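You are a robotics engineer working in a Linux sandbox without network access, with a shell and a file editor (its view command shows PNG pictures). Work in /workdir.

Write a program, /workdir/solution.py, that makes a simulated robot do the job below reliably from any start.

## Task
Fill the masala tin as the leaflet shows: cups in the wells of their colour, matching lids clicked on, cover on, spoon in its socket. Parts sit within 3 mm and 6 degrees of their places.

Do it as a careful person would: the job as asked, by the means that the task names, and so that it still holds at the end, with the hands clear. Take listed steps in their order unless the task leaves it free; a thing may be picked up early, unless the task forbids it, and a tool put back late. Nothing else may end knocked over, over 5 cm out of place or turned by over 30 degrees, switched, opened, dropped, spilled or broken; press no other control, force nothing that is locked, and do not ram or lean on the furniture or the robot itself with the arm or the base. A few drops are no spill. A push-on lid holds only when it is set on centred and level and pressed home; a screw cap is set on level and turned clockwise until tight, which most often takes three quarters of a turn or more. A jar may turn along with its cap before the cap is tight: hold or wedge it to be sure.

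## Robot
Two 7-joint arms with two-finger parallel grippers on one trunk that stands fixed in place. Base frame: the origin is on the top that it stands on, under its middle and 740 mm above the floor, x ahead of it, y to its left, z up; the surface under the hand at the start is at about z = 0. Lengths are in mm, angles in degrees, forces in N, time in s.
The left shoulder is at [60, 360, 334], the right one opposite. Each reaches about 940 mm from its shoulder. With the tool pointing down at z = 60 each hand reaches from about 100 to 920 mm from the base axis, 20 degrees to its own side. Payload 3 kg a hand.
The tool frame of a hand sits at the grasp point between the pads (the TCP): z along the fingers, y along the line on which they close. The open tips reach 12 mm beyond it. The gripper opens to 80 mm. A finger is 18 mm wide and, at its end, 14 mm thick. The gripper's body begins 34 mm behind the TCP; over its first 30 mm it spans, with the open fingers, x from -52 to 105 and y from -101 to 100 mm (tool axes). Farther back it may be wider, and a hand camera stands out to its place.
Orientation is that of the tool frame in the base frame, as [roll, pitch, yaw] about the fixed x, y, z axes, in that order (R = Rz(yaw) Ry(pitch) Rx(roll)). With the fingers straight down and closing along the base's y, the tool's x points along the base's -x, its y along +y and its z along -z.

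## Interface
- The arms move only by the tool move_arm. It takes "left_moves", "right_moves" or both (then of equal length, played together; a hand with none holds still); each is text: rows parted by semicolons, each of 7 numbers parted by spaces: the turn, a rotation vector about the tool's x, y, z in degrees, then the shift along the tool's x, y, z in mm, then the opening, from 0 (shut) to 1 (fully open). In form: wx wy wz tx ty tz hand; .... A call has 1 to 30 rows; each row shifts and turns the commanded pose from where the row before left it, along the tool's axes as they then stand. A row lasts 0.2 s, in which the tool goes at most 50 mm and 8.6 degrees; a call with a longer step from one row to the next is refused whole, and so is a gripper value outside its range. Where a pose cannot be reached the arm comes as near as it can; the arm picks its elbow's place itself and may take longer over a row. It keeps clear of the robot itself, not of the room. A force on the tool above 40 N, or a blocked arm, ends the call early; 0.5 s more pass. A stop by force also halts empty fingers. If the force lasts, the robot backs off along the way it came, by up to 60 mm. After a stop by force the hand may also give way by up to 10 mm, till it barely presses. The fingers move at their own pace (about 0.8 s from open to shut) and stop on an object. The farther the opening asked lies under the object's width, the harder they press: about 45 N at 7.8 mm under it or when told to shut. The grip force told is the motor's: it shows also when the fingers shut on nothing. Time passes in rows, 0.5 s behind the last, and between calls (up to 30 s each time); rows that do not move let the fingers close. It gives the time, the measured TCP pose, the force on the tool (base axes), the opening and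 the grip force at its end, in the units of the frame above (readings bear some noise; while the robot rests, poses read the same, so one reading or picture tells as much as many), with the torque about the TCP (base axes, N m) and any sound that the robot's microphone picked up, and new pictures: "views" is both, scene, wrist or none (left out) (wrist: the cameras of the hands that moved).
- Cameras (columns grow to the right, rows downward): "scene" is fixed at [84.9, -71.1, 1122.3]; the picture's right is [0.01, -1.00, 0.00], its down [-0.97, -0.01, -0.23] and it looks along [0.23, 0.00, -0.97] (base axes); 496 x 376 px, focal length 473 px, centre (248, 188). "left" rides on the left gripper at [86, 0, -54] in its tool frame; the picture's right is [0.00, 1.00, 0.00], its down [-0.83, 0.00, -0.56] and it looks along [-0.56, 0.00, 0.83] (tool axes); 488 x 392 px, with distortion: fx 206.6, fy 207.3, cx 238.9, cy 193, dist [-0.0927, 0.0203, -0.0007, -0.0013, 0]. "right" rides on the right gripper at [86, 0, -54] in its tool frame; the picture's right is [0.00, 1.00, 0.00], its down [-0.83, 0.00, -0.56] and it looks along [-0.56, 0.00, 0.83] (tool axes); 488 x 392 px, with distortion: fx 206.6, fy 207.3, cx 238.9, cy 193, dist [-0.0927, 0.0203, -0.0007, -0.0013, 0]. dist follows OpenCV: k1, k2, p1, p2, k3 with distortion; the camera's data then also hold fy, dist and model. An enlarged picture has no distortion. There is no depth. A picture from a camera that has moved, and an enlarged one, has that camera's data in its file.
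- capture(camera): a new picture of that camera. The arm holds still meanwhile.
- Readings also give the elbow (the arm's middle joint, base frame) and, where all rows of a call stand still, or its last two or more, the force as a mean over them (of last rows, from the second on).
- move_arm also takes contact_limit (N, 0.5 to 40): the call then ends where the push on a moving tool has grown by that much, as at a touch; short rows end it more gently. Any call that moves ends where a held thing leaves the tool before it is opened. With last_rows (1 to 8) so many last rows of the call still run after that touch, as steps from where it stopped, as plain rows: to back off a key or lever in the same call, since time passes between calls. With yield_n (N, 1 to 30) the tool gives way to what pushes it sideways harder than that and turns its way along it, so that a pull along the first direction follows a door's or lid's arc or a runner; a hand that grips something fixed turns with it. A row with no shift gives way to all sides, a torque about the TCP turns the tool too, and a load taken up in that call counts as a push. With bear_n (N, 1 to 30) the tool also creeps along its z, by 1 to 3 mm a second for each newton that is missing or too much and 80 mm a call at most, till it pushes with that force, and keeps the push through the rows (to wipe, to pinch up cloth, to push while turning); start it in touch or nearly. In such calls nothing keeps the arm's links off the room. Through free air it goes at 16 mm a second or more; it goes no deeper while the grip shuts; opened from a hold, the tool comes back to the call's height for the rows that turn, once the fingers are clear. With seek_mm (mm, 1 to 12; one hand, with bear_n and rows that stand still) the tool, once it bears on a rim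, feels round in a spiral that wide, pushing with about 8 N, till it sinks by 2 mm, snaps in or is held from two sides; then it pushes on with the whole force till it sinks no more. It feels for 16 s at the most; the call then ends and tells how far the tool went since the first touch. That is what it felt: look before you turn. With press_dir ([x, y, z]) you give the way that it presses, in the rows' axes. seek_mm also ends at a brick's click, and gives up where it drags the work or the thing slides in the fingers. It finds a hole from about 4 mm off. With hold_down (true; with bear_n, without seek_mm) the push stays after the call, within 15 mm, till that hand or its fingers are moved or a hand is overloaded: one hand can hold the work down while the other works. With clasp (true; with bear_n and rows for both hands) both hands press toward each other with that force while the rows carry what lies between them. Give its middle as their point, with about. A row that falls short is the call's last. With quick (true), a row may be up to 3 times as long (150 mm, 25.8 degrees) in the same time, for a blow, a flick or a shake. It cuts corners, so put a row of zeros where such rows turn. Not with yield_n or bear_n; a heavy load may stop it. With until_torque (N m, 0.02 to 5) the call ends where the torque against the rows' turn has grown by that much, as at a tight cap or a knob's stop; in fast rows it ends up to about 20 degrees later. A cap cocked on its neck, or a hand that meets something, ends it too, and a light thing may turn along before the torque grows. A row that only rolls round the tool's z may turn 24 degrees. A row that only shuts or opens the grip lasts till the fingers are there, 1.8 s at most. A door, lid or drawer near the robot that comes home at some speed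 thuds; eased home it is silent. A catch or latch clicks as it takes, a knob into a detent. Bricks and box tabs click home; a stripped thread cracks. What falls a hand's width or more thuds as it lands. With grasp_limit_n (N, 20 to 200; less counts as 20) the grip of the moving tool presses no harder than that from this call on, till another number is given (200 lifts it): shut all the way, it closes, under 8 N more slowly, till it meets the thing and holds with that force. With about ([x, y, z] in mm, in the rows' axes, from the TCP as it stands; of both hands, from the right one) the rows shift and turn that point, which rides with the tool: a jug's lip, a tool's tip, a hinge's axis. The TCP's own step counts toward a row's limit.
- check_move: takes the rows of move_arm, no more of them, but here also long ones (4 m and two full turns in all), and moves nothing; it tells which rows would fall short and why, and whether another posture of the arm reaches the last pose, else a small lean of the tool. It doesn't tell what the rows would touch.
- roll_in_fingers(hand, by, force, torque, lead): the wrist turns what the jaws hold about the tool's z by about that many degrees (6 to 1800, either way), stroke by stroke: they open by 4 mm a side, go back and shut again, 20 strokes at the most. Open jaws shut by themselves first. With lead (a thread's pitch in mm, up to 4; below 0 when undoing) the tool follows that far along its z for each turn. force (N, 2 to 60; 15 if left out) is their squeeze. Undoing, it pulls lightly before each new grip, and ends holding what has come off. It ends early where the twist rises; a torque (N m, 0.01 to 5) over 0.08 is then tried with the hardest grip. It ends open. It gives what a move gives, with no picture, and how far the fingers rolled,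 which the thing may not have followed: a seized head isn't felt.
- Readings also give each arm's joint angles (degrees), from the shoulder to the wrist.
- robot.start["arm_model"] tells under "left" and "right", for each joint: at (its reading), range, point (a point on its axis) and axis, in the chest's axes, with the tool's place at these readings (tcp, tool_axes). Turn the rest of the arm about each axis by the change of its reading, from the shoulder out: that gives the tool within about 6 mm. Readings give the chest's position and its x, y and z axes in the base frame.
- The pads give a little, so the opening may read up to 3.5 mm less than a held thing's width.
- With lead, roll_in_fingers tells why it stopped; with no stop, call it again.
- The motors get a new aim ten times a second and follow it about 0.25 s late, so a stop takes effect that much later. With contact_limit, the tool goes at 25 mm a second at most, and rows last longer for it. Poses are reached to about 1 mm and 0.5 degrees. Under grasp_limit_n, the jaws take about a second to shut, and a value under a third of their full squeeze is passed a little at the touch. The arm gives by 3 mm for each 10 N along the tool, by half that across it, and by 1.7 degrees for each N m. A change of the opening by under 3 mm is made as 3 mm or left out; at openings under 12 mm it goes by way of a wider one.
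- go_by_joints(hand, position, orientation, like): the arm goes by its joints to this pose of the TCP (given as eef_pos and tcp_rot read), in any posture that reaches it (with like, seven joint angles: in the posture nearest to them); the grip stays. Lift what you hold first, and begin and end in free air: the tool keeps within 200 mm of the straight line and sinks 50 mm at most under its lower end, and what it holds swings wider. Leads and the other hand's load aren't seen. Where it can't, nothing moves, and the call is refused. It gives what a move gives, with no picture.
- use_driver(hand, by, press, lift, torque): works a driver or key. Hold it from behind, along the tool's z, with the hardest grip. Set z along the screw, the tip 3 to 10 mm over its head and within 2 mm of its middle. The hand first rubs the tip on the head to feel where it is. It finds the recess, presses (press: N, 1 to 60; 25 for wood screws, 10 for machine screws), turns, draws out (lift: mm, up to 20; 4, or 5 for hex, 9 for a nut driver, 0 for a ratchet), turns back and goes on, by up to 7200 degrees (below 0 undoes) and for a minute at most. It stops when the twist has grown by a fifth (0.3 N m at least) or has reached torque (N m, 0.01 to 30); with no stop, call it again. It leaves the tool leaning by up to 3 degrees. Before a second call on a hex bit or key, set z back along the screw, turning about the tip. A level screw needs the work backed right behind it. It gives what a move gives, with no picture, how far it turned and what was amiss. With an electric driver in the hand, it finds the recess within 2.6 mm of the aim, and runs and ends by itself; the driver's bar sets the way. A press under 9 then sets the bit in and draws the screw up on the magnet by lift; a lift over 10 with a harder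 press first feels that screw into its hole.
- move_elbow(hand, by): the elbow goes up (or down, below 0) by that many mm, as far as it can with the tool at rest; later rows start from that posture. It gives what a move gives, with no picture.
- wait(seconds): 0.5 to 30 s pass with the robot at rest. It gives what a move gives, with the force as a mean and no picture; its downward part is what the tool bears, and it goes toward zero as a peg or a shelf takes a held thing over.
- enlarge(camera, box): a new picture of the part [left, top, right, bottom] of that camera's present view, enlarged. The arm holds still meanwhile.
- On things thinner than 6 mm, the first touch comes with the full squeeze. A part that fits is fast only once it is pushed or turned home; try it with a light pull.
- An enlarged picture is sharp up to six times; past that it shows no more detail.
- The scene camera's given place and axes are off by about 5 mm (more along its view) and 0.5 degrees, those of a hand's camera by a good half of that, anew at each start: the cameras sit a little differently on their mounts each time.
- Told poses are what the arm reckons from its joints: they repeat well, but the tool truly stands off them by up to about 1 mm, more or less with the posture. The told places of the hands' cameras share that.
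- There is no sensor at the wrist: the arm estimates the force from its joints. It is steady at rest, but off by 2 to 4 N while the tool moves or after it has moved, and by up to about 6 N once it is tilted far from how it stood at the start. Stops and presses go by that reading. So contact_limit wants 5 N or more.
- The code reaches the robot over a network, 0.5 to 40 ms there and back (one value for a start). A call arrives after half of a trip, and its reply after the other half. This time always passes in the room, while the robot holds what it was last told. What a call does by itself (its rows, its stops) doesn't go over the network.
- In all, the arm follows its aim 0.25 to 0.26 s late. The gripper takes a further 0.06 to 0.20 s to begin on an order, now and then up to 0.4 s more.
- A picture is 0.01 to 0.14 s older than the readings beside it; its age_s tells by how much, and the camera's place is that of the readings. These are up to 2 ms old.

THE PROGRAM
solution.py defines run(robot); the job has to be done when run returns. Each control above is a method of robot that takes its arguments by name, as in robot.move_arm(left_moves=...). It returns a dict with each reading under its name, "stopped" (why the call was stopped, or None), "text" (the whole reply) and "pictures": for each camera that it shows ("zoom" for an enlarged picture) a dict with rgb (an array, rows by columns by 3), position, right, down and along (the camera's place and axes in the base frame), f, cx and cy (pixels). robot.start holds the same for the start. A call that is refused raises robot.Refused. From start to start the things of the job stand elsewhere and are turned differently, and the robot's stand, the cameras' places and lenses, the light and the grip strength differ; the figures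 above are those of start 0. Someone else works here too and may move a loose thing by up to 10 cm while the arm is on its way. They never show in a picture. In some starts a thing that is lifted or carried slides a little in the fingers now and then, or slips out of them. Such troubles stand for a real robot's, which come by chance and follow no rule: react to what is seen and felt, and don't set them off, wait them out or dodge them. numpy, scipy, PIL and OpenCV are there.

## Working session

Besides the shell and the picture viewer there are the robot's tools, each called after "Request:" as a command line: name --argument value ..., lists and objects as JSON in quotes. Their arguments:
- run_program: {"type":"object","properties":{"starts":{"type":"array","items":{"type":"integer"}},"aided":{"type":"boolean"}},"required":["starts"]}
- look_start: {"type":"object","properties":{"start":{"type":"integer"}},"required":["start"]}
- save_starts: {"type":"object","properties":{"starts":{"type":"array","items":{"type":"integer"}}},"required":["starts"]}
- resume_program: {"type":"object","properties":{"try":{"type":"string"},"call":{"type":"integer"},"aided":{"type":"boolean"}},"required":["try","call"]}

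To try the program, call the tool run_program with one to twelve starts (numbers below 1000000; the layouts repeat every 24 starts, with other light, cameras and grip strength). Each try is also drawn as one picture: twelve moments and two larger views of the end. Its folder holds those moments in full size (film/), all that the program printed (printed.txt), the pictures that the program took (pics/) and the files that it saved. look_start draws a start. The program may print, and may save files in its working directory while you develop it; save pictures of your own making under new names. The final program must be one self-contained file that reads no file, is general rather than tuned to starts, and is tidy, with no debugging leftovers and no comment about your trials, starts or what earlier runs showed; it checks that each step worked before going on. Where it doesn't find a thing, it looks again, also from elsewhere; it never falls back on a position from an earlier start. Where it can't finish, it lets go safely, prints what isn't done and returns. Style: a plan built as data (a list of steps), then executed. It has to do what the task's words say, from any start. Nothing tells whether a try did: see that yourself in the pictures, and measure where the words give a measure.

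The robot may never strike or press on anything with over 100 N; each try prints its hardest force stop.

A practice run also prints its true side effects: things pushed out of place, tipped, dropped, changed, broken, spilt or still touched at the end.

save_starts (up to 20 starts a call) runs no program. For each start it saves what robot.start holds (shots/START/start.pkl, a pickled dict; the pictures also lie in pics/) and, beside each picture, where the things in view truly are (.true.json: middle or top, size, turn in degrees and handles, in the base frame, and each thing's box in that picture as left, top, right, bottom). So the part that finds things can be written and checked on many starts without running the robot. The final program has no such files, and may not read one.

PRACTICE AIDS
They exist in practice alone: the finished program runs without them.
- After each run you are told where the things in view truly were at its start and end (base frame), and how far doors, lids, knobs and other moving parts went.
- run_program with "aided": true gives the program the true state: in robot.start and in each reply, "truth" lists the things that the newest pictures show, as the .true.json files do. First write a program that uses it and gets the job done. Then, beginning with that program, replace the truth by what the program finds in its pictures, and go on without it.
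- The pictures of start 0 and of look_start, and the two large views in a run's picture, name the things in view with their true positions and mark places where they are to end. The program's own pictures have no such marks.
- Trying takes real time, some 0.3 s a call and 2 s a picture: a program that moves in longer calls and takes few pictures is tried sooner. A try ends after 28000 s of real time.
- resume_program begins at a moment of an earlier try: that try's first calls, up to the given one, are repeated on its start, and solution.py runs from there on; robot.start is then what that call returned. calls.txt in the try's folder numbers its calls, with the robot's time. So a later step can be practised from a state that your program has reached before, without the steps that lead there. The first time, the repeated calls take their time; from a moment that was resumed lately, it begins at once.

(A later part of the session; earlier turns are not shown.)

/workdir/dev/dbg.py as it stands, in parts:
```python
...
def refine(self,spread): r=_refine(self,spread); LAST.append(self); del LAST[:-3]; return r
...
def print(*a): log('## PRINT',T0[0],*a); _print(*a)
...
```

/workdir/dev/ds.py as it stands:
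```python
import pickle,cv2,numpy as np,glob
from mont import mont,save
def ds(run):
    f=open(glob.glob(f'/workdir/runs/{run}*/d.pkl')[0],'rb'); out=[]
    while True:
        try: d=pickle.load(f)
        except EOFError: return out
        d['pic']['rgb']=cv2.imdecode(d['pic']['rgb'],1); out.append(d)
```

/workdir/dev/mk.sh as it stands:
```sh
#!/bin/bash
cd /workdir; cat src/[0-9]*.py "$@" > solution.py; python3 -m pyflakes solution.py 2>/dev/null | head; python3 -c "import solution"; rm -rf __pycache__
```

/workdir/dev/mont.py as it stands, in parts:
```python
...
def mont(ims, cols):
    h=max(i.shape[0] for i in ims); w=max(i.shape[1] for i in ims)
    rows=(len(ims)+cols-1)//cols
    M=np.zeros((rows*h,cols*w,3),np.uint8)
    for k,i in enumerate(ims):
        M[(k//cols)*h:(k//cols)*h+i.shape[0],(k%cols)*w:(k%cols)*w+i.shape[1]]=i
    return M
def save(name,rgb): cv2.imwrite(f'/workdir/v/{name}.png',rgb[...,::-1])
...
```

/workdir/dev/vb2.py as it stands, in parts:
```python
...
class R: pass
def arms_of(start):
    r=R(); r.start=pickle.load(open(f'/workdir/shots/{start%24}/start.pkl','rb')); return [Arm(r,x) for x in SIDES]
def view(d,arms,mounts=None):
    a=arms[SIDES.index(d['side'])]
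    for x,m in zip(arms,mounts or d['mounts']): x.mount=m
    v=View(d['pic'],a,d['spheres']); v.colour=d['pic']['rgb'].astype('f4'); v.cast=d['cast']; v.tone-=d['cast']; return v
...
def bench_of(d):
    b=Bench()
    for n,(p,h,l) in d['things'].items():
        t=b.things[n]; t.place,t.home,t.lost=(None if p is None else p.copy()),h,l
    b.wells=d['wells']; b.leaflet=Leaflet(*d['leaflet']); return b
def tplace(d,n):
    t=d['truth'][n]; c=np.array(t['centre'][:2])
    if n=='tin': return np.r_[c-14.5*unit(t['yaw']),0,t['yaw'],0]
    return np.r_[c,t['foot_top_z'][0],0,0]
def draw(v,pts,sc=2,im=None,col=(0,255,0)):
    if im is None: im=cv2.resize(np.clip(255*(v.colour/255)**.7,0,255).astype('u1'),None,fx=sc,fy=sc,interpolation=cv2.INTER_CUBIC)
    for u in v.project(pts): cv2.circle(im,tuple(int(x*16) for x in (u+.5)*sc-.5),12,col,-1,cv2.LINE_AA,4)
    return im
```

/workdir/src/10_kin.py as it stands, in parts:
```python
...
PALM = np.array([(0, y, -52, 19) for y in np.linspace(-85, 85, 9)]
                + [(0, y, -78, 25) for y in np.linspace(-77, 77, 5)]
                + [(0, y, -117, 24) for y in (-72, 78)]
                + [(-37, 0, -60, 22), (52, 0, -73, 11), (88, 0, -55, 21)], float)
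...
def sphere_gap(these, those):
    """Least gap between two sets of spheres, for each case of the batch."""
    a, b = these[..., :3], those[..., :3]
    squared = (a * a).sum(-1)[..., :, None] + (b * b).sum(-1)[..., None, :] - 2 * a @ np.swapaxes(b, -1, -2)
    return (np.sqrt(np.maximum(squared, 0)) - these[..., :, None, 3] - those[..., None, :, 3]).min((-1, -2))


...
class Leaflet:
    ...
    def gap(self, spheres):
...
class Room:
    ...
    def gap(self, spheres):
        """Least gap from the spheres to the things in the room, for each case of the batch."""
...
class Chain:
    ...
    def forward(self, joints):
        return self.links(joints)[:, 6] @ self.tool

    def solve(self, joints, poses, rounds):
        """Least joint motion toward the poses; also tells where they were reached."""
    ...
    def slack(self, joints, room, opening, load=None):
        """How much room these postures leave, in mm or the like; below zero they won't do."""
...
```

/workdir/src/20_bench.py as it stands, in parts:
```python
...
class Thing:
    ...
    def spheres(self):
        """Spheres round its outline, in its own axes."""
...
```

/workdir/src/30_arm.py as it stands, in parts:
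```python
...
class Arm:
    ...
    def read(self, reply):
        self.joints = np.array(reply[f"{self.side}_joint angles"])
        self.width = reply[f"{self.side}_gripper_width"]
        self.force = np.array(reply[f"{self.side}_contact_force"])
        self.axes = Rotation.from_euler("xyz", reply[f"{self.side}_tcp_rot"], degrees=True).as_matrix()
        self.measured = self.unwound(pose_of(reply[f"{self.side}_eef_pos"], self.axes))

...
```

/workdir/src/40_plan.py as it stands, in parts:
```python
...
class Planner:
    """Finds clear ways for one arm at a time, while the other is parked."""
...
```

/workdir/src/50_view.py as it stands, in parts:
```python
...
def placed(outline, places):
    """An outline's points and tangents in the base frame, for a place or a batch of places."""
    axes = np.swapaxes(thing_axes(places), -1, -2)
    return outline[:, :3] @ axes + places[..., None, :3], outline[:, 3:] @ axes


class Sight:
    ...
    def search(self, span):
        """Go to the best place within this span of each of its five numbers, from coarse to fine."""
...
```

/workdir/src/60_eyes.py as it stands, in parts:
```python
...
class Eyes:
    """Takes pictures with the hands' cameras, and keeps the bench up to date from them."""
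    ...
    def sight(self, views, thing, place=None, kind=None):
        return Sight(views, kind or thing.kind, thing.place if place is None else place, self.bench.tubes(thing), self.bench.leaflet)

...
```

```bash
cd /workdir; for s in 27 31; do n=$(grep -n 'STEP spoon into' runs/020_start$s/log.txt | head -1 | cut -d: -f1); sed -n "$n,$((n+32))p" runs/020_start$s/log.txt | grep -v ' pic ' | sed 's/.stops so far[^N]*N.//' | cut -c1-230; echo; done
```

```text
# STEP spoon into its socket 746.50
#  take spoon right [530.7,36.0,6.0,270.1,0.0] lean 0.00 turn 0.00 h 290.09 merit 44.49 to [450.0,-25.7,205.7,450.0,-45.0]
      r move 747.70 [351.7,110.2,123.4,75.2,-0.1] F [-0.1,0.4,-1.1] w 46.00  
      r go_b 750.10 [380.1,39.8,299.9,-0.2,0.1] F [0.7,1.2,-2.7] w 46.00  
      r go_b 751.90 [530.9,36.0,104.3,-69.9,0.0] F [-0.5,1.5,0.1] w 46.00  
    confirm spoon True 0.72 0.04 by [0.9,-0.4,0.0,0.4] err [ 0.7 -1.9  0. ] tilt 90.0 yaw -162.0
      r move 753.00 [531.1,35.3,104.0,-69.8,-0.1] F [-0.1,1.2,0.0] w 46.00  
      r move 757.10 [531.4,35.4,13.8,-69.8,-0.1] F [1.0,0.6,-0.7] w 46.00 {'contact_limit': 8.0} 
      r move 758.20 [531.4,35.4,13.9,-69.8,-0.1] F [0.9,0.7,-0.6] w 10.30  
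      r move 759.40 [531.4,35.3,78.2,-69.8,-0.1] F [1.2,0.2,-1.2] w 10.30  
      r move 765.70 [450.1,-25.3,205.7,89.7,-45.0] F [0.4,0.8,-1.2] w 10.30  
      l move 766.70 [340.1,519.9,430.5,390.2,0.0] F [-0.3,0.0,1.0] w 53.20  
      l go_b 769.10 [451.0,69.0,289.2,449.6,45.2] F [-1.3,3.4,1.1] w 53.20  
    in hand [0.4, 0.4] [0.3,-0.3,-0.2,0.0,-0.7] err [ 0.5 -0.4  0.7] tilt 45.0 yaw 87.0
      l move 773.30 [450.8,15.4,235.4,449.5,44.4] F [0.0,2.0,1.8] w 53.20 {'contact_limit': 8.0} 
      l move 774.40 [450.5,15.1,235.6,449.7,44.0] F [-0.8,2.0,1.0] w 21.30  
      r move 775.50 [450.5,-25.3,205.4,89.9,-45.1] F [0.0,0.7,-1.4] w 46.20  
      r move 777.40 [449.8,-118.2,298.0,90.0,-45.2] F [-0.4,2.8,-1.0] w 46.20  
#  elbow [-117.3,22.4,140.5,150.2,47.6,37.6,-103.2]
## PRINT 780.10 spoon into its socket: no clear way for the right arm
      l move 786.20 [371.8,-101.4,106.5,368.2,58.4] F [2.0,2.2,0.8] w 21.30  ['left hand out of reach, approached as far as the arm can: row 14 (row 14: joint 1, 2 at its end (1 is at the shoulder); short by 4.0 mm and 2.0 degrees
## PRINT 786.20 spoon into its socket: the left arm was held up: out of reach
## PRINT 786.20 spoon into its socket: no way on with the spoon
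## PRINT 786.20 spoon into its socket: no way on with the spoon
## PRINT 786.20 spoon into its socket: no way on with the spoon
## PRINT 786.20 spoon into its socket: no way on with the spoon
## PRINT 786.20 spoon into its socket: no way on with the spoon

# STEP spoon into its socket 614.90
#  take spoon right [530.5,-72.6,6.0,272.6,0.0] lean 0.00 turn 0.00 h 312.60 merit 41.56 to [450.0,-25.7,205.7,450.0,-45.0]
      r move 616.40 [260.2,-89.0,123.1,408.9,-0.4] F [0.5,-0.7,-0.4] w 46.00  []
      r go_b 619.10 [530.4,-72.5,104.2,312.8,0.1] F [-0.9,0.0,1.3] w 46.00  []
    confirm spoon True 0.76 0.08 by [-0.4,0.3,0.0,0.1] err [0.6 0.3 0. ] tilt 90.0 yaw -159.0
      r move 620.30 [530.6,-72.5,104.0,312.4,0.0] F [-1.1,0.2,1.2] w 46.00  []
      r move 624.50 [530.5,-72.3,14.0,312.4,0.1] F [-0.7,0.1,0.9] w 46.00 {'contact_limit': 8.0} []
      r move 625.60 [530.4,-72.3,13.6,312.4,0.1] F [-0.6,0.1,0.9] w 10.40  []
      r move 626.70 [529.6,-72.8,77.6,312.4,0.0] F [0.9,0.1,0.0] w 10.40  []
      r move 632.70 [449.5,-25.1,204.9,449.5,-45.1] F [3.0,-0.9,-0.2] w 10.40  []
      l move 633.90 [340.1,520.2,430.1,390.0,-0.2] F [-0.3,-0.3,0.1] w 53.20  []
      l go_b 636.40 [449.3,68.6,288.5,449.8,44.9] F [-0.6,-1.5,0.5] w 53.20  []
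    in hand [0.51, 0.49] [1.1,-3.4,-0.3,0.0,0.1] err [-0.3 -0.5  2.9] tilt 45.0 yaw 89.0
      l move 640.70 [451.9,12.1,234.6,449.7,44.9] F [-0.3,-0.3,1.6] w 53.20 {'contact_limit': 8.0} []
      l move 641.80 [451.6,12.2,234.7,449.7,44.9] F [-1.2,0.1,1.5] w 21.10  []
      r move 643.00 [449.7,-25.2,204.8,450.0,-45.0] F [2.3,-0.7,0.4] w 46.40  []
      r move 644.90 [449.3,-117.9,297.5,449.8,-45.0] F [3.2,0.9,-0.1] w 46.40  []
#  elbow [-119.8,21.6,142.9,150.0,48.3,38.6,-103.5]
## PRINT 647.60 spoon into its socket: no clear way for the right arm
      l move 649.40 [471.1,26.4,95.5,450.1,59.8] F [-1.2,-0.6,0.4] w 21.10  []
      l move 650.40 [470.2,26.2,66.4,450.1,59.7] F [-0.9,-0.7,-0.5] w 21.10  []
      l move 652.50 [470.8,26.6,45.5,450.0,59.7] F [-0.5,-0.5,0.9] w 21.10 {'contact_limit': 6} []
## PRINT 652.50 spoon into its socket: the spoon didn't come to rest on the table
      l move 654.10 [410.7,86.1,95.7,449.9,59.7] F [-0.9,-1.8,-0.7] w 21.10  []
      l move 655.10 [410.8,86.8,66.8,450.1,59.7] F [0.5,-0.4,1.4] w 21.10  []
      l move 657.20 [410.5,87.2,45.8,450.1,59.7] F [-0.4,-2.1,1.6] w 21.10 {'contact_limit': 6} []
## PRINT 657.20 spoon into its socket: the spoon didn't come to rest on the table
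```

```bash
cd /workdir; head -60 runs/020_start26/log.txt | grep -v '^      ' | cut -c1-200
```

```text
# STEP draw the hands back 0
# STEP find the parts 2.10
#  find False 7s ['tin:[-0.   4.2  0. ]', 'cover:[ 0.2 -1.9  0. ]', 'spoon:LOST', 'masala cup:LOST', 'fennel cup:LOST', 'chilli cup:LOST', 'turmeric cup:LOST', 'coriander cup:LOST', 'cumin cup:LOST', 
#  calib left 4 [-1.3,0.8,-3.6] [305.6,-211.7,0.0,-23.5,0.0] [ 1.4 -0.1  0. ] tilt 0
## PRINT 56.20 find the parts: the tin isn't where it was
#  find False 7s ['tin:[ 0.4 -1.3  0. ]', 'spoon:LOST', 'masala cup:LOST', 'fennel cup:LOST', 'chilli cup:LOST', 'turmeric cup:LOST', 'coriander cup:LOST', 'cumin cup:LOST', 'mustard cup:LOST', 'masal
```

```bash
cd /workdir/dev; cat p5.py | head -30; cat > q4.py <<'EOF'
exec(open('vb2.py').read())
def parts(c,joints,room,opening=46):
    arm, hand = c.spheres(joints, opening)
    own, bare = arm[:, np.isin(c.part, ("base", "upper"))], hand
    outer = np.concatenate([arm[:, c.part == "wrist"], bare], 1); limbs = arm[:, c.part != "base"]; palm = hand[:, :len(PALM)]
    return dict(own=sphere_gap(outer, own),robot=sphere_gap(np.concatenate([limbs, bare], 1), room.robot),elb=sphere_gap(palm, arm[:, c.part == "elbow"]),th=room.gap(hand),li=room.gap(limbs),ends=np.minimum(joints - c.limits[:, 0], c.limits[:, 1] - joints).min(1))
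D=ds('020_start27'); arms=arms_of(27); L,R=arms; b=bench_of(D[-1]); P=Planner(arms,b)
print(R.chain.limits.T, D[-1]['joints'])
L.joints=L.chain.solve(D[-1]['joints'][0][None],np.array([[450.5,15.1,235.6,449.7,44.0]]),10)[0][0]
R.joints=np.array([-117.3,22.4,140.5,150.2,47.6,37.6,-103.2]); R.opening=46; R.pose=np.array([449.8,-118.2,298.0,90.0,-45.2])
room=P.room(R,parked=False)
J=np.linspace(R.joints,P.parked[R],9)
print(R.chain.forward(J)[:,:3,3].T)
for k,v in parts(R.chain,J,room).items(): print(k,v)
EOF
python3 q4.py
```

```text
from p1 import *
def parts(self, joints, room, opening, load=None):
        arm, hand = self.spheres(joints, opening, load)
        own, bare = arm[:, np.isin(self.part, ("base", "upper"))], hand[:, :len(hand_spheres(opening))]
        outer = np.concatenate([arm[:, self.part == "wrist"], bare], 1); limbs = arm[:, self.part != "base"]; palm = hand[:, :len(PALM)]
        return dict(own=sphere_gap(outer, own), rob=sphere_gap(np.concatenate([limbs, bare], 1), room.robot),elb=sphere_gap(palm, arm[:, self.part == "elbow"]),hand=room.gap(hand),limb=room.gap(limbs)-15,tab=(palm[..., 2] - palm[..., 3]).min(1),ends=np.minimum(joints - self.limits[:, 0], self.limits[:, 1] - joints).min(1))
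if __name__=='__main__':
    arms,b,P=setup(7); sp=b.things['spoon']; P.bench=b.finished(); home=P.bench.home(sp); hold=Hold(np.array(KINDS['spoon'].grip,float),0,45)
    for a in arms:
        room=P.room(a,sp); E=hold.hand(turned(home,ALL_ROUND)); q,w=a.chain.postures(E,PLAIN_STYLES); sl=a.chain.slack(q,room,20); pt=parts(a.chain,q,room,20)
        for k in np.unique(w):
            i=np.flatnonzero(w==k); i=i[sl[i].argmax()]
            if k%2==0: print(a.side,E[k],round(sl[i]),q[i],{n:int(v[i]) for n,v in pt.items()})
[[-164.  -99. -164.    6. -164.  -33. -209.]
 [ 164.   99.  164.  174.  164.  179.  119.]] [array([ 31.2, -12. ,  -3. , 145.3,  64.9,  43.1,  69.3]), array([-57.3,  63.7,  79.1, 143.6, -63.9,  18.9, -22.6])]
[[ 449.8  447.   440.   434.8  432.8  429.   415.3  385.5  340. ]
 [-117.4 -159.5 -218.9 -288.6 -357.7 -416.2 -460.  -492.1 -520. ]
 [ 297.6  221.1  169.2  151.9  172.2  224.6  296.7  371.2  429.9]]
own [189.2 180.7 177.  179.3 188.  187.1 184.3 187.8 185.3]
robot [ 84.5 122.7 172.3 198.6 233.4 234.9 204.  172.6 163.2]
elb [238.3 233.3 230.8 231.6 235.6 242.7 252.2 236.7 223.8]
th [ 97.8  87.  136.7 181.5 222.9 270.1 289.8 262.7 241.4]
li [198.7 175.3 193.7 228.6 263.1 313.4 346.9 319.9 288. ]
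ends [23.5 24.7 25.5 26.4 27.3 28.2 29.  29.9 30.8]
```

```bash
cd /workdir/dev; cat >> q4.py <<'EOF'
end=np.array([340,-520,430,-30,0.])
j=R.joints[None]
for s in np.linspace(0,1,17):
    j,ok=R.chain.solve(j,(R.pose+s*(end-R.pose))[None],4); print(j[0].round(),ok[0],R.chain.slack(j,room,46))
for d in D[-6:]: print(d['side'],d['pose'],d['joints'])
EOF
python3 q4.py | tail -23
```

```text
[-117.   22.  140.  150.   47.   38. -103.] True [25.]
[-124.   28.  146.  155.   41.   33.  -92.] True [25.]
[-133.   33.  153.  159.   35.   31.  -81.] True [20.6]
[-141.   37.  159.  162.   29.   31.  -71.] True [4.6]
[-149.   41.  164.  164.   23.   32.  -61.] True [-7.5]
[-154.   45.  164.  166.   16.   35.  -49.] False [-7.5]
[-157.   49.  164.  166.    8.   39.  -39.] False [-7.5]
[-160.   53.  164.  166.    1.   43.  -29.] False [-7.5]
[-163.   55.  164.  165.   -4.   48.  -21.] False [-7.5]
[-164.   57.  164.  163.   -9.   54.  -13.] False [-7.5]
[-164.   58.  163.  161.  -13.   59.   -6.] False [-7.5]
[-164.   58.  161.  159.  -16.   64.    0.] False [-7.5]
[-164.   58.  159.  156.  -19.   69.    7.] False [-7.5]
[-164.   57.  156.  153.  -22.   74.   12.] False [-7.5]
[-164.   56.  154.  149.  -23.   79.   17.] False [-7.5]
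[-164.   55.  151.  146.  -24.   83.   22.] False [-7.5]
[-164.   53.  149.  142.  -25.   87.   27.] False [-7.5]
right [530.9  36.  104.3 -69.9   0. ] [array([-28.9, -43.6,  -0.7, 143.1,  -0.4,  80.5,   0.9]), array([ 67.6,  33.9, -28.5, 111.9,  24.3,  40.3,  94.2])]
right [530.9  36.  104.3 -69.9   0. ] [array([-28.9, -43.6,  -0.7, 143.1,  -0.4,  80.5,   0.9]), array([ 67.6,  33.9, -28.5, 111.9,  24.3,  40.3,  94.2])]
right [450.1 -25.3 205.7  89.7 -45. ] [array([-28.9, -43.6,  -0.7, 143.1,  -0.4,  80.5,   0.9]), array([-57.3,  63.7,  79.1, 143.6, -63.9,  18.9, -22.6])]
right [450.1 -25.3 205.7  89.7 -45. ] [array([-28.9, -43.6,  -0.7, 143.1,  -0.4,  80.5,   0.9]), array([-57.3,  63.7,  79.1, 143.6, -63.9,  18.9, -22.6])]
left [451.   69.  289.2 449.6  45.2] [array([ 31.2, -12. ,  -3. , 145.3,  64.9,  43.1,  69.3]), array([-57.3,  63.7,  79.1, 143.6, -63.9,  18.9, -22.6])]
left [451.   69.  289.2 449.6  45.2] [array([ 31.2, -12. ,  -3. , 145.3,  64.9,  43.1,  69.3]), array([-57.3,  63.7,  79.1, 143.6, -63.9,  18.9, -22.6])]
```

```bash
cd /workdir/dev; cat > q5.py <<'EOF'
exec(open('vb2.py').read())
D=ds('020_start26'); arms=arms_of(26)
for d in D[:22]: print(d['n'],d['side'],d['pose'].round(),d['t'])
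b=bench_of(D[12]); E=Eyes(arms,b); print(b.tin.place,tplace(D[12],'tin'))
ims=[]
for d in D[6:14]:
    v=view(d,arms,[np.zeros(3)]*2); s=E.sight([v],b.tin).search((9,9,9,4,0)).refine((10,10,10,5,0)); print(d['n'],s.place,s.score,s.share)
    ims.append(draw(v,placed(s.parts[0][1],s.place)[0],1) if s.parts else v.colour.astype('u1'))
save('a',mont(ims,4))
EOF
cat mont.py; python3 q5.py
```

```text
import pickle, numpy as np, cv2, sys
def load(s): return pickle.load(open(f'/workdir/shots/{s}/start.pkl','rb'))
def mont(ims, cols):
    h=max(i.shape[0] for i in ims); w=max(i.shape[1] for i in ims)
    rows=(len(ims)+cols-1)//cols
    M=np.zeros((rows*h,cols*w,3),np.uint8)
    for k,i in enumerate(ims):
        M[(k//cols)*h:(k//cols)*h+i.shape[0],(k%cols)*w:(k%cols)*w+i.shape[1]]=i
    return M
def save(name,rgb): cv2.imwrite(f'/workdir/v/{name}.png',rgb[...,::-1])
if __name__=='__main__':
    for g in range(2):
        ims=[]
        for s in range(g*6,g*6+6):
            im=load(s)['pictures']['scene']['rgb'].copy()
            cv2.putText(im,str(s),(5,20),0,0.7,(255,255,0),2); ims.append(im)
        save(f'scenes{g}',mont(ims,3))
0 left [410. 130. 340.  -0.  -0.] 4.9
1 left [410. 130. 340.   0.  34.] 6.5
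2 left [410. 480. 340.   0.  34.] 8.7
3 right [ 410. -129.  340.   -0.    0.] 12.9
4 right [ 410. -130.  340.    0.   34.] 14.4
5 right [ 410. -480.  340.   -0.   34.] 16.5
6 left [ 284. -208.  130.    0.    0.] 30.8
7 left [ 311. -226.  130.  110.   -0.] 37.5
8 left [ 324. -208.  130.  180.   -0.] 39.9
9 left [ 304. -187.  130.  270.    0.] 42.7
10 right [ 325. -205.  230. -160.    0.] 53.5
11 right [ 313. -192.  230. -110.    0.] 56.2
12 left [410. 129. 340. 360.  -0.] 64.4
13 left [410. 130. 340. 360.  34.] 66.0
14 left [410. 480. 340. 360.  34.] 68.1
15 right [ 410. -129.  340.    0.    0.] 72.3
16 right [ 410. -130.  340.    0.   34.] 73.9
17 right [ 409. -480.  340.   -0.   34.] 76.0
18 left [ 284. -213.  130.  360.   -0.] 91.0
19 left [ 312. -231.  130.  470.    0.] 97.7
20 left [ 324. -213.  130.  540.   -0.] 100.1
21 left [ 305. -193.  130.  630.   -0.] 103.0
[ 305.6 -211.7    0.   -23.5    0. ] [ 304.2 -211.6    0.   -83.     0. ]
6 [ 306.9 -210.4   -3.4  -23.5    0. ] 0.7798021230931931 1.0
7 [ 304.1 -210.9   -3.4  -23.4    0. ] 0.7914319287356261 1.0
8 [ 303.8 -213.2   -3.5  -23.6    0. ] 0.7700555280185654 1.0
9 [ 307.1 -212.9   -3.5  -23.6    0. ] 0.7933359213479207 1.0
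10 [ 301.  -210.4   -2.2  -23.4    0. ] 0.7458223931619137 1.0
11 [ 301.  -213.5   -1.9  -23.3    0. ] 0.7726181039288199 1.0
12 [ 304.4 -209.6   -4.1  -23.3    0. ] 0.716673192666956 0.5988372093023255
13 [ 302.9 -208.7   -2.5  -23.6    0. ] 0.7634524412135819 1.0
```

```bash
cd /workdir; for p in 'mustard cup slipped' 'masala lid slipped' 'SLID'; do n=$(grep -n "$p" runs/020_start27/log.txt | head -1 | cut -d: -f1); sed -n "$((n-7)),$((n+3))p" runs/020_start27/log.txt | grep -v ' pic ' | sed 's/.stops so far[^N]*N.//' | cut -c1-210; sed -n "$n,\$p" runs/020_start27/log.txt | grep -m1 '#  find' | cut -c1-200; echo; done; grep -l 'slipped' runs/*/log.txt runs/*/printed.txt
```

```text
    confirm mustard cup True 0.80 0.03 by [-1.6,0.0,0.0,0.0] err [-1.4  1.5  0. ] tilt 0
    confirm coriander lid True 0.94 0.23 by [1.1,-0.6,0.0,0.0] err ?
      l move 332.60 [249.2,484.1,104.4,389.6,45.3] F [2.4,2.6,0.3] w 64.00  
      l move 336.70 [202.0,457.0,35.0,389.7,45.3] F [0.7,1.9,2.2] w 64.00 {'contact_limit': 8.0} 
      l move 338.10 [202.0,457.1,35.0,389.6,45.2] F [0.3,2.2,2.3] w 48.40  
      l move 339.20 [202.3,457.0,93.0,389.6,45.3] F [0.2,0.7,1.1] w 43.30  
## PRINT 339.20 mustard cup into its well: the mustard cup slipped
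      l move 339.60 [202.7,457.0,96.3,389.6,45.2] F [-0.4,0.4,0.3] w 18.70  ['stopped in row 1 (left hand): the held thing left the tool; the commanded pose is now the measured one']
## PRINT 339.60 mustard cup into its well: the left arm was held up: stopped in row 1 (left hand): the held thing left the tool; the commanded pose is now the measured one
      l move 340.70 [201.6,457.7,150.2,390.1,45.0] F [0.3,2.5,0.8] w 0.00  
#  find True 2s ['mustard cup:[163. 438.   0.] [-2.8  1.6  0. ] tilt 0']

    confirm masala lid True 0.82 0.09 by [1.8,-1.9,0.0,0.0] err [ 1.1 -1.7  0. ] tilt 0
      r move 534.00 [120.0,104.6,103.5,119.9,-0.3] F [1.0,0.7,-1.1] w 36.30  
      r move 537.60 [120.1,104.3,23.4,120.0,-0.3] F [0.2,0.8,0.1] w 36.30 {'contact_limit': 8.0} 
      r move 538.80 [120.1,104.4,23.4,120.0,-0.3] F [0.1,1.0,0.2] w 13.40  
      r move 540.10 [120.2,103.9,99.8,119.9,-0.3] F [0.0,1.0,0.3] w 13.40  
      r move 541.50 [297.0,109.5,98.5,120.2,-0.4] F [0.8,-0.5,-0.3] w 0.00  ['stopped in row 5 (right hand): the held thing left the tool; the commanded pose is now the measured one']
## PRINT 541.50 masala lid onto its cup: the masala lid slipped
      r move 542.70 [296.6,109.1,149.8,120.1,-0.4] F [2.0,-0.2,-1.6] w 0.00  
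      r go_b 545.30 [399.9,-500.2,300.4,0.2,0.0] F [0.7,1.0,0.0] w 0.00  
      r go_b 546.60 [339.7,-520.1,430.2,-30.0,-0.1] F [1.5,0.9,0.3] w 0.00  
#  find True 2s ['masala lid:[122. 133.   0.] [0.2 1.  0. ] tilt 0']

      l move 387.80 [469.5,425.9,108.2,329.9,0.1] F [-0.8,1.3,0.0] w 64.50  
      l move 391.30 [470.0,426.4,31.3,329.9,0.1] F [-0.8,1.3,0.9] w 64.50 {'contact_limit': 8.0} 
      l move 392.90 [470.0,426.4,31.4,330.4,0.1] F [-0.5,2.0,2.2] w 48.00  
      l move 394.10 [469.6,426.0,89.6,330.4,0.1] F [-0.8,0.5,1.6] w 48.00  
      l move 396.40 [281.4,108.1,90.7,360.5,-0.2] F [-0.2,0.3,0.1] w 47.50  
## SLID in hand [0.36, 0.79] [-0.6,0.1,-5.8,0.0,0.3] err [-1.5  0.2  1.5] tilt 0
    confirm tin True 0.73 0.00 by [0.2,0.2,0.0,0.0] err [ 0.1 -0.1  0. ] tilt 0
      l move 398.10 [283.8,108.4,63.6,360.9,-0.2] F [-0.4,0.8,1.5] w 47.50  
      l move 398.80 [283.5,108.4,55.3,360.8,-0.2] F [-0.9,0.8,1.5] w 47.50  
#  find True 2s ['masala lid:[122. 133.   0.] [0.2 1.  0. ] tilt 0']

runs/014_start18/log.txt
runs/014_start22/log.txt
runs/020_start27/log.txt
runs/013_start18/printed.txt
runs/020_start27/printed.txt
```

```bash
cd /workdir; grep -n -E ' (44[68]\.[0-9]|45[0-3]\.[0-9]|55[3-9]\.[0-9]) s' runs/020_start25/calls.txt; cat > dev/x3.py <<'EOF'

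MODE=MODE_
def run(robot):
    side='left'
    def mv(rows,**k):
        r=robot.move_arm(**{side+'_moves':rows},**k); print(r['t'],np.round(r[side+'_eef_pos'],1),r[side+'_contact_force'],k,[l[:150] for l in r['text'].split('\n') if l.startswith(('stop','heard'))]); return r
    rest='0 0 0 0 0 0 0'
    if MODE==0:
        r=mv(';'.join([rest]*10),bear_n=28); mv('0 0 0 0 0 -6.18 0')
    if MODE==1:
        r=mv(';'.join([rest]*10),bear_n=28); mv(';'.join([rest]*4),bear_n=2); mv('0 0 0 0 0 -1 0'); mv(rest)
    if MODE==2:
        for f in (14,20,26,32): mv(';'.join(['0 0 0 0 0 1 0']*22),contact_limit=f); mv(rest)
EOF
sed -i 's/MODE_/0/' dev/x3.py; dev/mk.sh dev/x3.py
```

```text
284:284 446.1 s move_arm
285:285 446.8 s move_arm
286:286 448.6 s move_arm
287:287 451.1 s move_arm
288:288 451.9 s move_arm
289:289 453.3 s move_arm
355:355 553.3 s move_arm
356:356 555.0 s move_arm
357:357 557.5 s move_arm
358:358 558.4 s move_arm
359:359 559.3 s move_arm
```

Request:
resume_program --try "020_start25" --call 356

```text
start 25: the program ran to its end; ended at 558 s after 2 calls; force stops 1, the hardest at 63 N; side effects: md lid masala is still touched; picture: runs/022_start25/film.png
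truly, at the start (base frame, mm): masala tin base middle [304.0, 63.0, 18.0], turned -90.0 degrees; masala cup middle [48.0, 190.0, 21.0], turned 140.0 degrees; turmeric cup middle [241.0, 424.0, 21.0], turned 65.0 degrees; chilli cup middle [233.0, 539.0, 21.0], turned -100.0 degrees; fennel cup middle [263.0, 249.0, 21.0], turned -133.0 degrees; mustard cup middle [509.0, 172.0, 21.0], turned 92.0 degrees; cumin cup middle [500.0, 257.0, 21.0], turned -143.0 degrees; coriander cup middle [409.0, 357.0, 21.0], turned -103.0 degrees; masala tin cover middle [404.0, -199.0, 43.0], turned -92.0 degrees; spice spoon middle [491.0, 57.0, 6.0], turned -161.0 degrees; masala lid middle [99.0, -145.0, 12.0], turned -23.0 degrees; turmeric lid middle [314.0, 334.0, 12.0], turned -114.0 degrees; chilli lid middle [104.0, 37.0, 12.0], turned -43.0 degrees; fennel lid middle [21.0, -194.0, 12.0], turned -4.0 degrees; mustard lid middle [342.0, 529.0, 12.0], turned -58.0 degrees; cumin lid middle [237.0, -292.0, 12.0], turned 38.0 degrees
truly, at the end (base frame, mm): masala tin base middle [305.0, 63.0, 18.0], turned -90.0 degrees; turmeric cup middle [374.0, 78.0, 25.0], turned -45.0 degrees; chilli cup middle [340.0, 17.0, 25.0], turned -100.0 degrees; fennel cup middle [270.0, 18.0, 25.0], turned 167.0 degrees; mustard cup middle [237.0, 78.0, 25.0], turned 153.0 degrees; cumin cup middle [270.0, 137.0, 25.0], turned -128.0 degrees; coriander cup middle [339.0, 137.0, 25.0], turned -163.0 degrees; masala tin cover middle [404.0, -199.0, 43.0], turned -92.0 degrees; spice spoon middle [582.0, -286.0, 6.0], turned 63.0 degrees; turmeric lid middle [374.0, 78.0, 52.0], turned -108.0 degrees; chilli lid middle [340.0, 17.0, 52.0], turned -42.0 degrees; fennel lid middle [270.0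, 18.0, 52.0], turned -35.0 degrees; mustard lid middle [342.0, 529.0, 12.0], turned -58.0 degrees; cumin lid middle [237.0, -292.0, 12.0], turned 38.0 degrees; coriander lid middle [125.0, 213.0, 12.0], turned -90.0 degrees; leaflet middle [664.0, 62.0, 133.0], turned -91.0 degrees
557.5 [306.1  77.4  62.7] [-6.9, 8.7, 27.0] {'bear_n': 28} ['heard: snap']
558.3 [306.1  77.3  62.6] [-1.8, -0.4, 1.2] {} ['stops so far: 1, the hardest at 63 N', 'stopped in row 1 (left hand): the force on the tool passed its limit at 63 N (the readings are from after the stop); the commanded pose is now the mea']
```

```bash
cd /workdir; sed -i 's/^MODE=0/MODE=1/' dev/x3.py; dev/mk.sh dev/x3.py
```

```text
(no output)
```

Request:
resume_program --try "020_start25" --call 356

```text
start 25: the program ran to its end; ended at 560 s after 4 calls; force stops 0; side effects: md lid masala is still touched; picture: runs/023_start25/film.png
truly, at the start (base frame, mm): masala tin base middle [304.0, 63.0, 18.0], turned -90.0 degrees; masala cup middle [48.0, 190.0, 21.0], turned 140.0 degrees; turmeric cup middle [241.0, 424.0, 21.0], turned 65.0 degrees; chilli cup middle [233.0, 539.0, 21.0], turned -100.0 degrees; fennel cup middle [263.0, 249.0, 21.0], turned -133.0 degrees; mustard cup middle [509.0, 172.0, 21.0], turned 92.0 degrees; cumin cup middle [500.0, 257.0, 21.0], turned -143.0 degrees; coriander cup middle [409.0, 357.0, 21.0], turned -103.0 degrees; masala tin cover middle [404.0, -199.0, 43.0], turned -92.0 degrees; spice spoon middle [491.0, 57.0, 6.0], turned -161.0 degrees; masala lid middle [99.0, -145.0, 12.0], turned -23.0 degrees; turmeric lid middle [314.0, 334.0, 12.0], turned -114.0 degrees; chilli lid middle [104.0, 37.0, 12.0], turned -43.0 degrees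; fennel lid middle [21.0, -194.0, 12.0], turned -4.0 degrees; mustard lid middle [342.0, 529.0, 12.0], turned -58.0 degrees; cumin lid middle [237.0, -292.0, 12.0], turned 38.0 degrees
truly, at the end (base frame, mm): masala tin base middle [305.0, 63.0, 18.0], turned -90.0 degrees; masala cup middle [305.0, 77.0, 25.0], turned 140.0 degrees; turmeric cup middle [374.0, 78.0, 25.0], turned -45.0 degrees; chilli cup middle [340.0, 17.0, 25.0], turned -100.0 degrees; fennel cup middle [270.0, 18.0, 25.0], turned 167.0 degrees; mustard cup middle [237.0, 78.0, 25.0], turned 153.0 degrees; cumin cup middle [270.0, 137.0, 25.0], turned -128.0 degrees; coriander cup middle [339.0, 137.0, 25.0], turned -163.0 degrees; masala tin cover middle [404.0, -199.0, 43.0], turned -92.0 degrees; spice spoon middle [582.0, -286.0, 6.0], turned 63.0 degrees; masala lid middle [305.0, 77.0, 52.0], turned -23.0 degrees; turmeric lid middle [374.0, 78.0, 52.0], turned -108.0 degrees; chilli lid middle [340.0, 17.0, 52.0], turned -42.0 degrees; fennel lid middle [270.0, 18.0, 52.0], turned -35.0 degrees; cumin lid middle [237.0, -292.0, 12.0], turned 38.0 degrees; coriander lid middle [125.0, 213.0, 12.0], turned -90.0 degrees
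557.5 [306.1  77.4  62.7] [-6.9, 8.7, 27.0] {'bear_n': 28} ['heard: snap']
558.8 [306.1  77.4  62.7] [-1.8, 3.0, 2.5] {'bear_n': 2} []
559.5 [306.1  77.3  62.7] [-1.3, 1.3, -0.8] {} []
560.2 [306.1  77.3  62.7] [-1.4, 1.2, -1.0] {} []
```

```bash
cd /workdir; sed -i 's/^MODE=1/MODE=2/' dev/x3.py; dev/mk.sh dev/x3.py
```

```text
(no output)
```

Request:
resume_program --try "020_start25" --call 356

```text
start 25: the program ran to its end; ended at 568 s after 8 calls; force stops 0; side effects: md lid masala is still touched; picture: runs/024_start25/film.png
truly, at the start (base frame, mm): masala tin base middle [304.0, 63.0, 18.0], turned -90.0 degrees; masala cup middle [48.0, 190.0, 21.0], turned 140.0 degrees; turmeric cup middle [241.0, 424.0, 21.0], turned 65.0 degrees; chilli cup middle [233.0, 539.0, 21.0], turned -100.0 degrees; fennel cup middle [263.0, 249.0, 21.0], turned -133.0 degrees; mustard cup middle [509.0, 172.0, 21.0], turned 92.0 degrees; cumin cup middle [500.0, 257.0, 21.0], turned -143.0 degrees; coriander cup middle [409.0, 357.0, 21.0], turned -103.0 degrees; masala tin cover middle [404.0, -199.0, 43.0], turned -92.0 degrees; spice spoon middle [491.0, 57.0, 6.0], turned -161.0 degrees; masala lid middle [99.0, -145.0, 12.0], turned -23.0 degrees; turmeric lid middle [314.0, 334.0, 12.0], turned -114.0 degrees; chilli lid middle [104.0, 37.0, 12.0], turned -43.0 degrees; fennel lid middle [21.0, -194.0, 12.0], turned -4.0 degrees; mustard lid middle [342.0, 529.0, 12.0], turned -58.0 degrees; cumin lid middle [237.0, -292.0, 12.0], turned 38.0 degrees
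truly, at the end (base frame, mm): masala tin base middle [305.0, 63.0, 18.0], turned -90.0 degrees; masala cup middle [306.0, 77.0, 25.0], turned 140.0 degrees; turmeric cup middle [374.0, 78.0, 25.0], turned -45.0 degrees; chilli cup middle [340.0, 17.0, 25.0], turned -100.0 degrees; fennel cup middle [270.0, 18.0, 25.0], turned 167.0 degrees; mustard cup middle [237.0, 78.0, 25.0], turned 153.0 degrees; cumin cup middle [270.0, 137.0, 25.0], turned -128.0 degrees; coriander cup middle [339.0, 137.0, 25.0], turned -163.0 degrees; masala tin cover middle [404.0, -199.0, 43.0], turned -92.0 degrees; spice spoon middle [582.0, -286.0, 6.0], turned 63.0 degrees; masala lid middle [306.0, 77.0, 52.0], turned -23.0 degrees; turmeric lid middle [374.0, 78.0, 52.0], turned -108.0 degrees; chilli lid middle [340.0, 17.0, 52.0], turned -42.0 degrees; fennel lid middle [270.0, 18.0, 52.0], turned -35.0 degrees; cumin lid middle [237.0, -292.0, 12.0], turned 38.0 degrees; coriander lid middle [125.0, 213.0, 12.0], turned -90.0 degrees
556.6 [306.2  77.6  66.3] [0.0, 1.6, -0.5] {'contact_limit': 14} ["stopped in row 5 (left hand): the force on the tool changed by as much as was asked; the commanded pose now lies on the row's line, as far along as th"]
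557.3 [306.2  77.5  66.2] [-0.5, 1.5, 0.1] {} []
559.6 [306.2  77.4  64.9] [-3.0, 2.4, 2.2] {'contact_limit': 20} ['heard: snap', "stopped in row 9 (left hand): the force on the tool changed by as much as was asked; the commanded pose now lies on the row's line, as far along as th"]
560.3 [306.2  77.5  64.9] [-2.4, 1.5, 0.0] {} []
562.9 [306.2  77.6  64.5] [-3.5, 3.4, 3.1] {'contact_limit': 26} ["stopped in row 10 (left hand): the force on the tool changed by as much as was asked; the commanded pose now lies on the row's line, as far along as t"]
563.6 [306.1  77.7  64.6] [-2.6, 2.1, -0.4] {} []
566.9 [306.3  77.5  62.8] [-4.4, 2.5, 3.9] {'contact_limit': 32} ["stopped in row 14 (left hand): the force on the tool changed by as much as was asked; the commanded pose now lies on the row's line, as far along as t"]
567.7 [306.3  77.5  62.8] [-3.3, 0.8, -0.2] {} []
```

```bash
cd /workdir/dev; grep -h -A1 -e 'is_home cover' -e 'confirm tin False' ../runs/020*/log.txt | cut -c1-120| head; grep -h -B1 'is_home cover' ../runs/020*/log.txt | grep confirm; for s in 24 25 30; do sed -n '/STEP spoon into/,$p' ../runs/020_start$s/log.txt | grep -e 'confirm tin' -e 'in hand' -e lower; done; cat > q6.py <<'EOF'
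exec(open('vb2.py').read())
ims=[]
for run in ('020_start28','020_start25'):
    D=ds(run); arms=arms_of(int(run[-2:]))
    I=[d for d in D if d['tag'].startswith('cover') and d['things']['cover'][1]][:1]+[d for d in D if d['tag'].startswith('spoon into') and d['held']][-2:]
    for d in I:
        b=bench_of(d); E=Eyes(arms,b); v=view(d,arms); s=E.sight([v],b.tin)
        ims.append(draw(v,placed(s.parts[0][1],s.place)[0],1.3))
save('a',mont(ims,2))
EOF
python3 q6.py
```

```text
#   is_home cover True 0.86 [0.5,-0.2] err [-0.5  0.   0. ] tilt 0
# STEP spoon into its socket 602.20
--
#   is_home cover True 0.85 [-0.3,1.8] err [-0.3 -3.   0. ] tilt 0
# STEP spoon into its socket 761.10
--
#   is_home cover True 0.85 [0.5,0.7] err [-0.1 -1.7  0. ] tilt 0
# STEP spoon into its socket 746.50
--
##  confirm tin False 0.33 0.00 by [0.3,-0.1,0.0,0.6] err [-0.8  0.7  0. ] tilt 0
    confirm tin True 0.49 0.00 by [0.5,-0.6,0.0,0.2] err [ 0.8 -0.5  0. ] tilt 0
    confirm tin True 0.46 0.00 by [0.1,-1.2,0.0,0.9] err [-0.3 -1.5  0. ] tilt 0
    confirm tin True 0.45 0.00 by [0.2,-0.5,0.0,-0.8] err [ 0.9 -0.2  0. ] tilt 0
    confirm tin True 0.49 0.00 by [-0.1,-1.1,0.0,0.0] err [-0.3 -1.1  0. ] tilt 0
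    confirm tin True 0.52 0.00 by [0.3,-0.3,0.0,0.1] err [-1.1  0.2  0. ] tilt 0
    in hand [0.63, 0.63] [0.6,0.6,0.2,0.0,-0.9] err [0.9 0.9 0.6] tilt 45.0 yaw 90.0
    in hand [0.75, 0.75] [-0.5,1.8,-0.2,0.0,-0.4] err [-0.5  1.5  1.5] tilt 1.0 yaw -90.0
    confirm tin True 0.71 0.00 by [-0.9,1.5,0.0,0.5] err [-0.2  1.1  0. ] tilt 0
#  lower True dz 1.01 dxy [-0.3,0.2] snap False
    in hand [0.57, 0.56] [0.3,-1.4,-0.3,0.0,-0.7] err [-0.2 -1.1  0.7] tilt 45.0 yaw 89.0
    in hand [0.78, 0.8] [0.0,-0.8,0.3,0.0,0.0] err [-0.5  0.  -0.1] tilt 1.0 yaw -90.0
    confirm tin True 0.67 0.00 by [-1.5,2.5,0.0,0.1] err [-1.7  1.   0. ] tilt 0
#  lower True dz -1.00 dxy [-0.3,3.3] snap False
    in hand [0.51, 0.54] [-0.1,0.2,0.5,0.0,-0.8] err [0.5 0.1 0.4] tilt 44.0 yaw 98.0
    in hand [0.54, 0.59] [0.4,1.0,-0.5,0.0,-0.7] err [0.2 2.  0.6] tilt 0.0 yaw -81.0
    confirm tin True 0.70 0.00 by [-0.7,2.1,0.0,0.7] err [-1.1  1.   0. ] tilt 0
#  lower True dz 0.46 dxy [1.1,0.3] snap False
```

View /workdir/v/a.png

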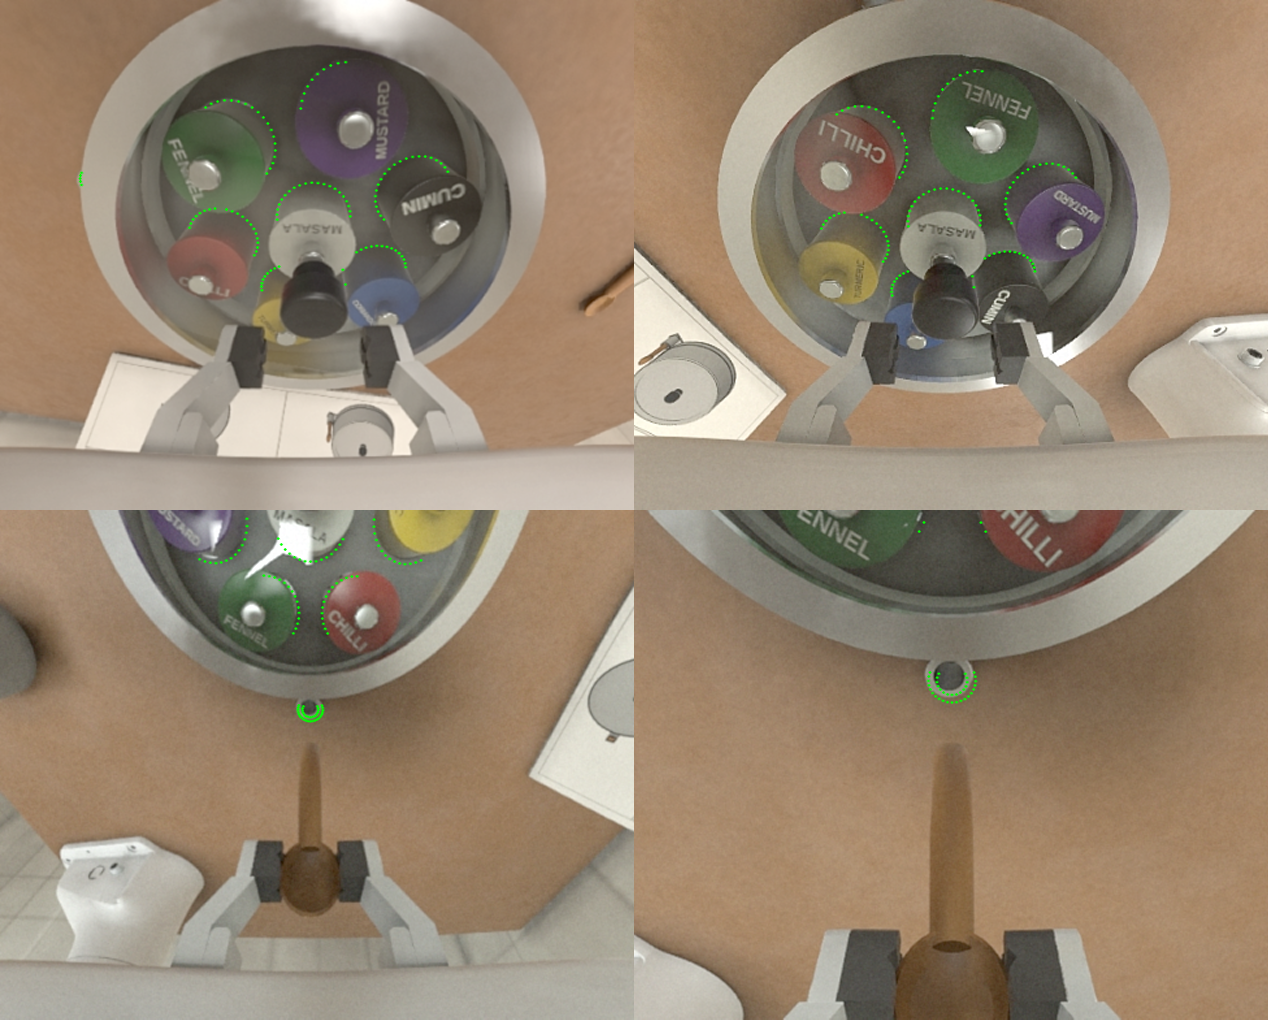

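```bash
cd /workdir/dev; cat > q7.py <<'EOF'
exec(open('vb2.py').read())
ims=[]
for run in ('020_start30','020_start24'):
    D=ds(run); last=None
    for d in D:
        t=d['truth'].get('spoon')
        if t and 'spoon' in d['seen'] and (t['centre'],t['yaw'])!=last:
            last=(t['centre'],t['yaw']); print(run[-2:],d['n'],d['tag'][:12],{k:v for k,v in t.items() if k not in('name','box','picture_box')})
    I=[d for d in D if d['tag'].startswith('spoon into')]
    ims+=[d['pic']['rgb'] for d in I if d['zoom']]
save('a',mont(ims,4))
EOF
python3 q7.py | cut -c1-260; grep -h -e 'take spoon' ../runs/020_start{24,25,30}/log.txt | cut -c1-150
```

```text
30 0 find the par {'centre': [540.0, -139.0, 6.0], 'size': [12.0, 23.0, 105.0], 'yaw': 180.0, 'tilt': 90, 'foot_top_z': [0.0, 12.0]}
30 30 masala cup i {'centre': [312.0, 121.0, 6.0], 'size': [12.0, 23.0, 105.0], 'yaw': 153.0, 'tilt': 90, 'foot_top_z': [0.0, 12.0]}
30 115 spoon into i {'centre': [449.0, -13.0, 209.0], 'size': [12.0, 23.0, 105.0], 'yaw': 99.0, 'tilt': 45, 'foot_top_z': [166.0, 251.0]}
30 116 spoon into i {'centre': [449.0, -12.0, 209.0], 'size': [12.0, 23.0, 105.0], 'yaw': 99.0, 'tilt': 45, 'foot_top_z': [166.0, 251.0]}
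30 117 spoon into i {'centre': [449.0, -12.0, 209.0], 'size': [12.0, 23.0, 105.0], 'yaw': 98.0, 'tilt': 44, 'foot_top_z': [166.0, 251.0]}
30 119 spoon into i {'centre': [370.0, -197.0, 152.0], 'size': [12.0, 23.0, 105.0], 'yaw': -81.0, 'tilt': 0, 'foot_top_z': [100.0, 205.0]}
24 0 find the par {'centre': [512.0, -132.0, 6.0], 'size': [12.0, 23.0, 105.0], 'yaw': -171.0, 'tilt': 90, 'foot_top_z': [0.0, 12.0]}
24 16 masala cup i {'centre': [520.0, -11.0, 6.0], 'size': [12.0, 23.0, 105.0], 'yaw': 153.0, 'tilt': 90, 'foot_top_z': [0.0, 12.0]}
24 109 spoon into i {'centre': [449.0, -13.0, 208.0], 'size': [12.0, 23.0, 105.0], 'yaw': 90.0, 'tilt': 45, 'foot_top_z': [166.0, 249.0]}
24 113 spoon into i {'centre': [348.0, -233.0, 152.0], 'size': [12.0, 23.0, 105.0], 'yaw': -90.0, 'tilt': 1, 'foot_top_z': [99.0, 204.0]}
24 114 spoon into i {'centre': [348.0, -233.0, 151.0], 'size': [12.0, 23.0, 105.0], 'yaw': -90.0, 'tilt': 1, 'foot_top_z': [99.0, 204.0]}
#  take spoon right [516.4,-119.6,6.0,261.4,0.0] lean 0 turn 0 h 221.37 merit 44.41 to [530.0,-2.0,14.0,225.0,0.0]
#  take spoon right [529.0,1.7,6.0,224.1,0.0] lean 0.00 turn 0.00 h 224.07 merit 44.51 to [450.0,-25.7,205.7,90.0,-45.0]
#  take spoon right [490.8,69.4,6.0,272.7,0.0] lean 0 turn 0 h 312.75 merit 34.65 to [590.0,-294.0,14.0,495.0,0.0]
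#  take spoon right [591.3,-294.8,6.0,494.9,0.0] lean 0.00 turn 0.00 h 494.95 merit 44.51 to [450.0,-25.7,205.7,450.0,-45.0]
#  take spoon right [543.9,-126.8,6.0,252.7,0.0] lean 0 turn 0 h 232.66 merit 49.81 to [320.0,128.0,14.0,225.0,0.0]
#  take spoon right [321.8,128.4,6.0,224.7,0.0] lean 0.00 turn 0.00 h 244.73 merit 44.56 to [450.0,-25.7,205.7,90.0,-45.0]
```

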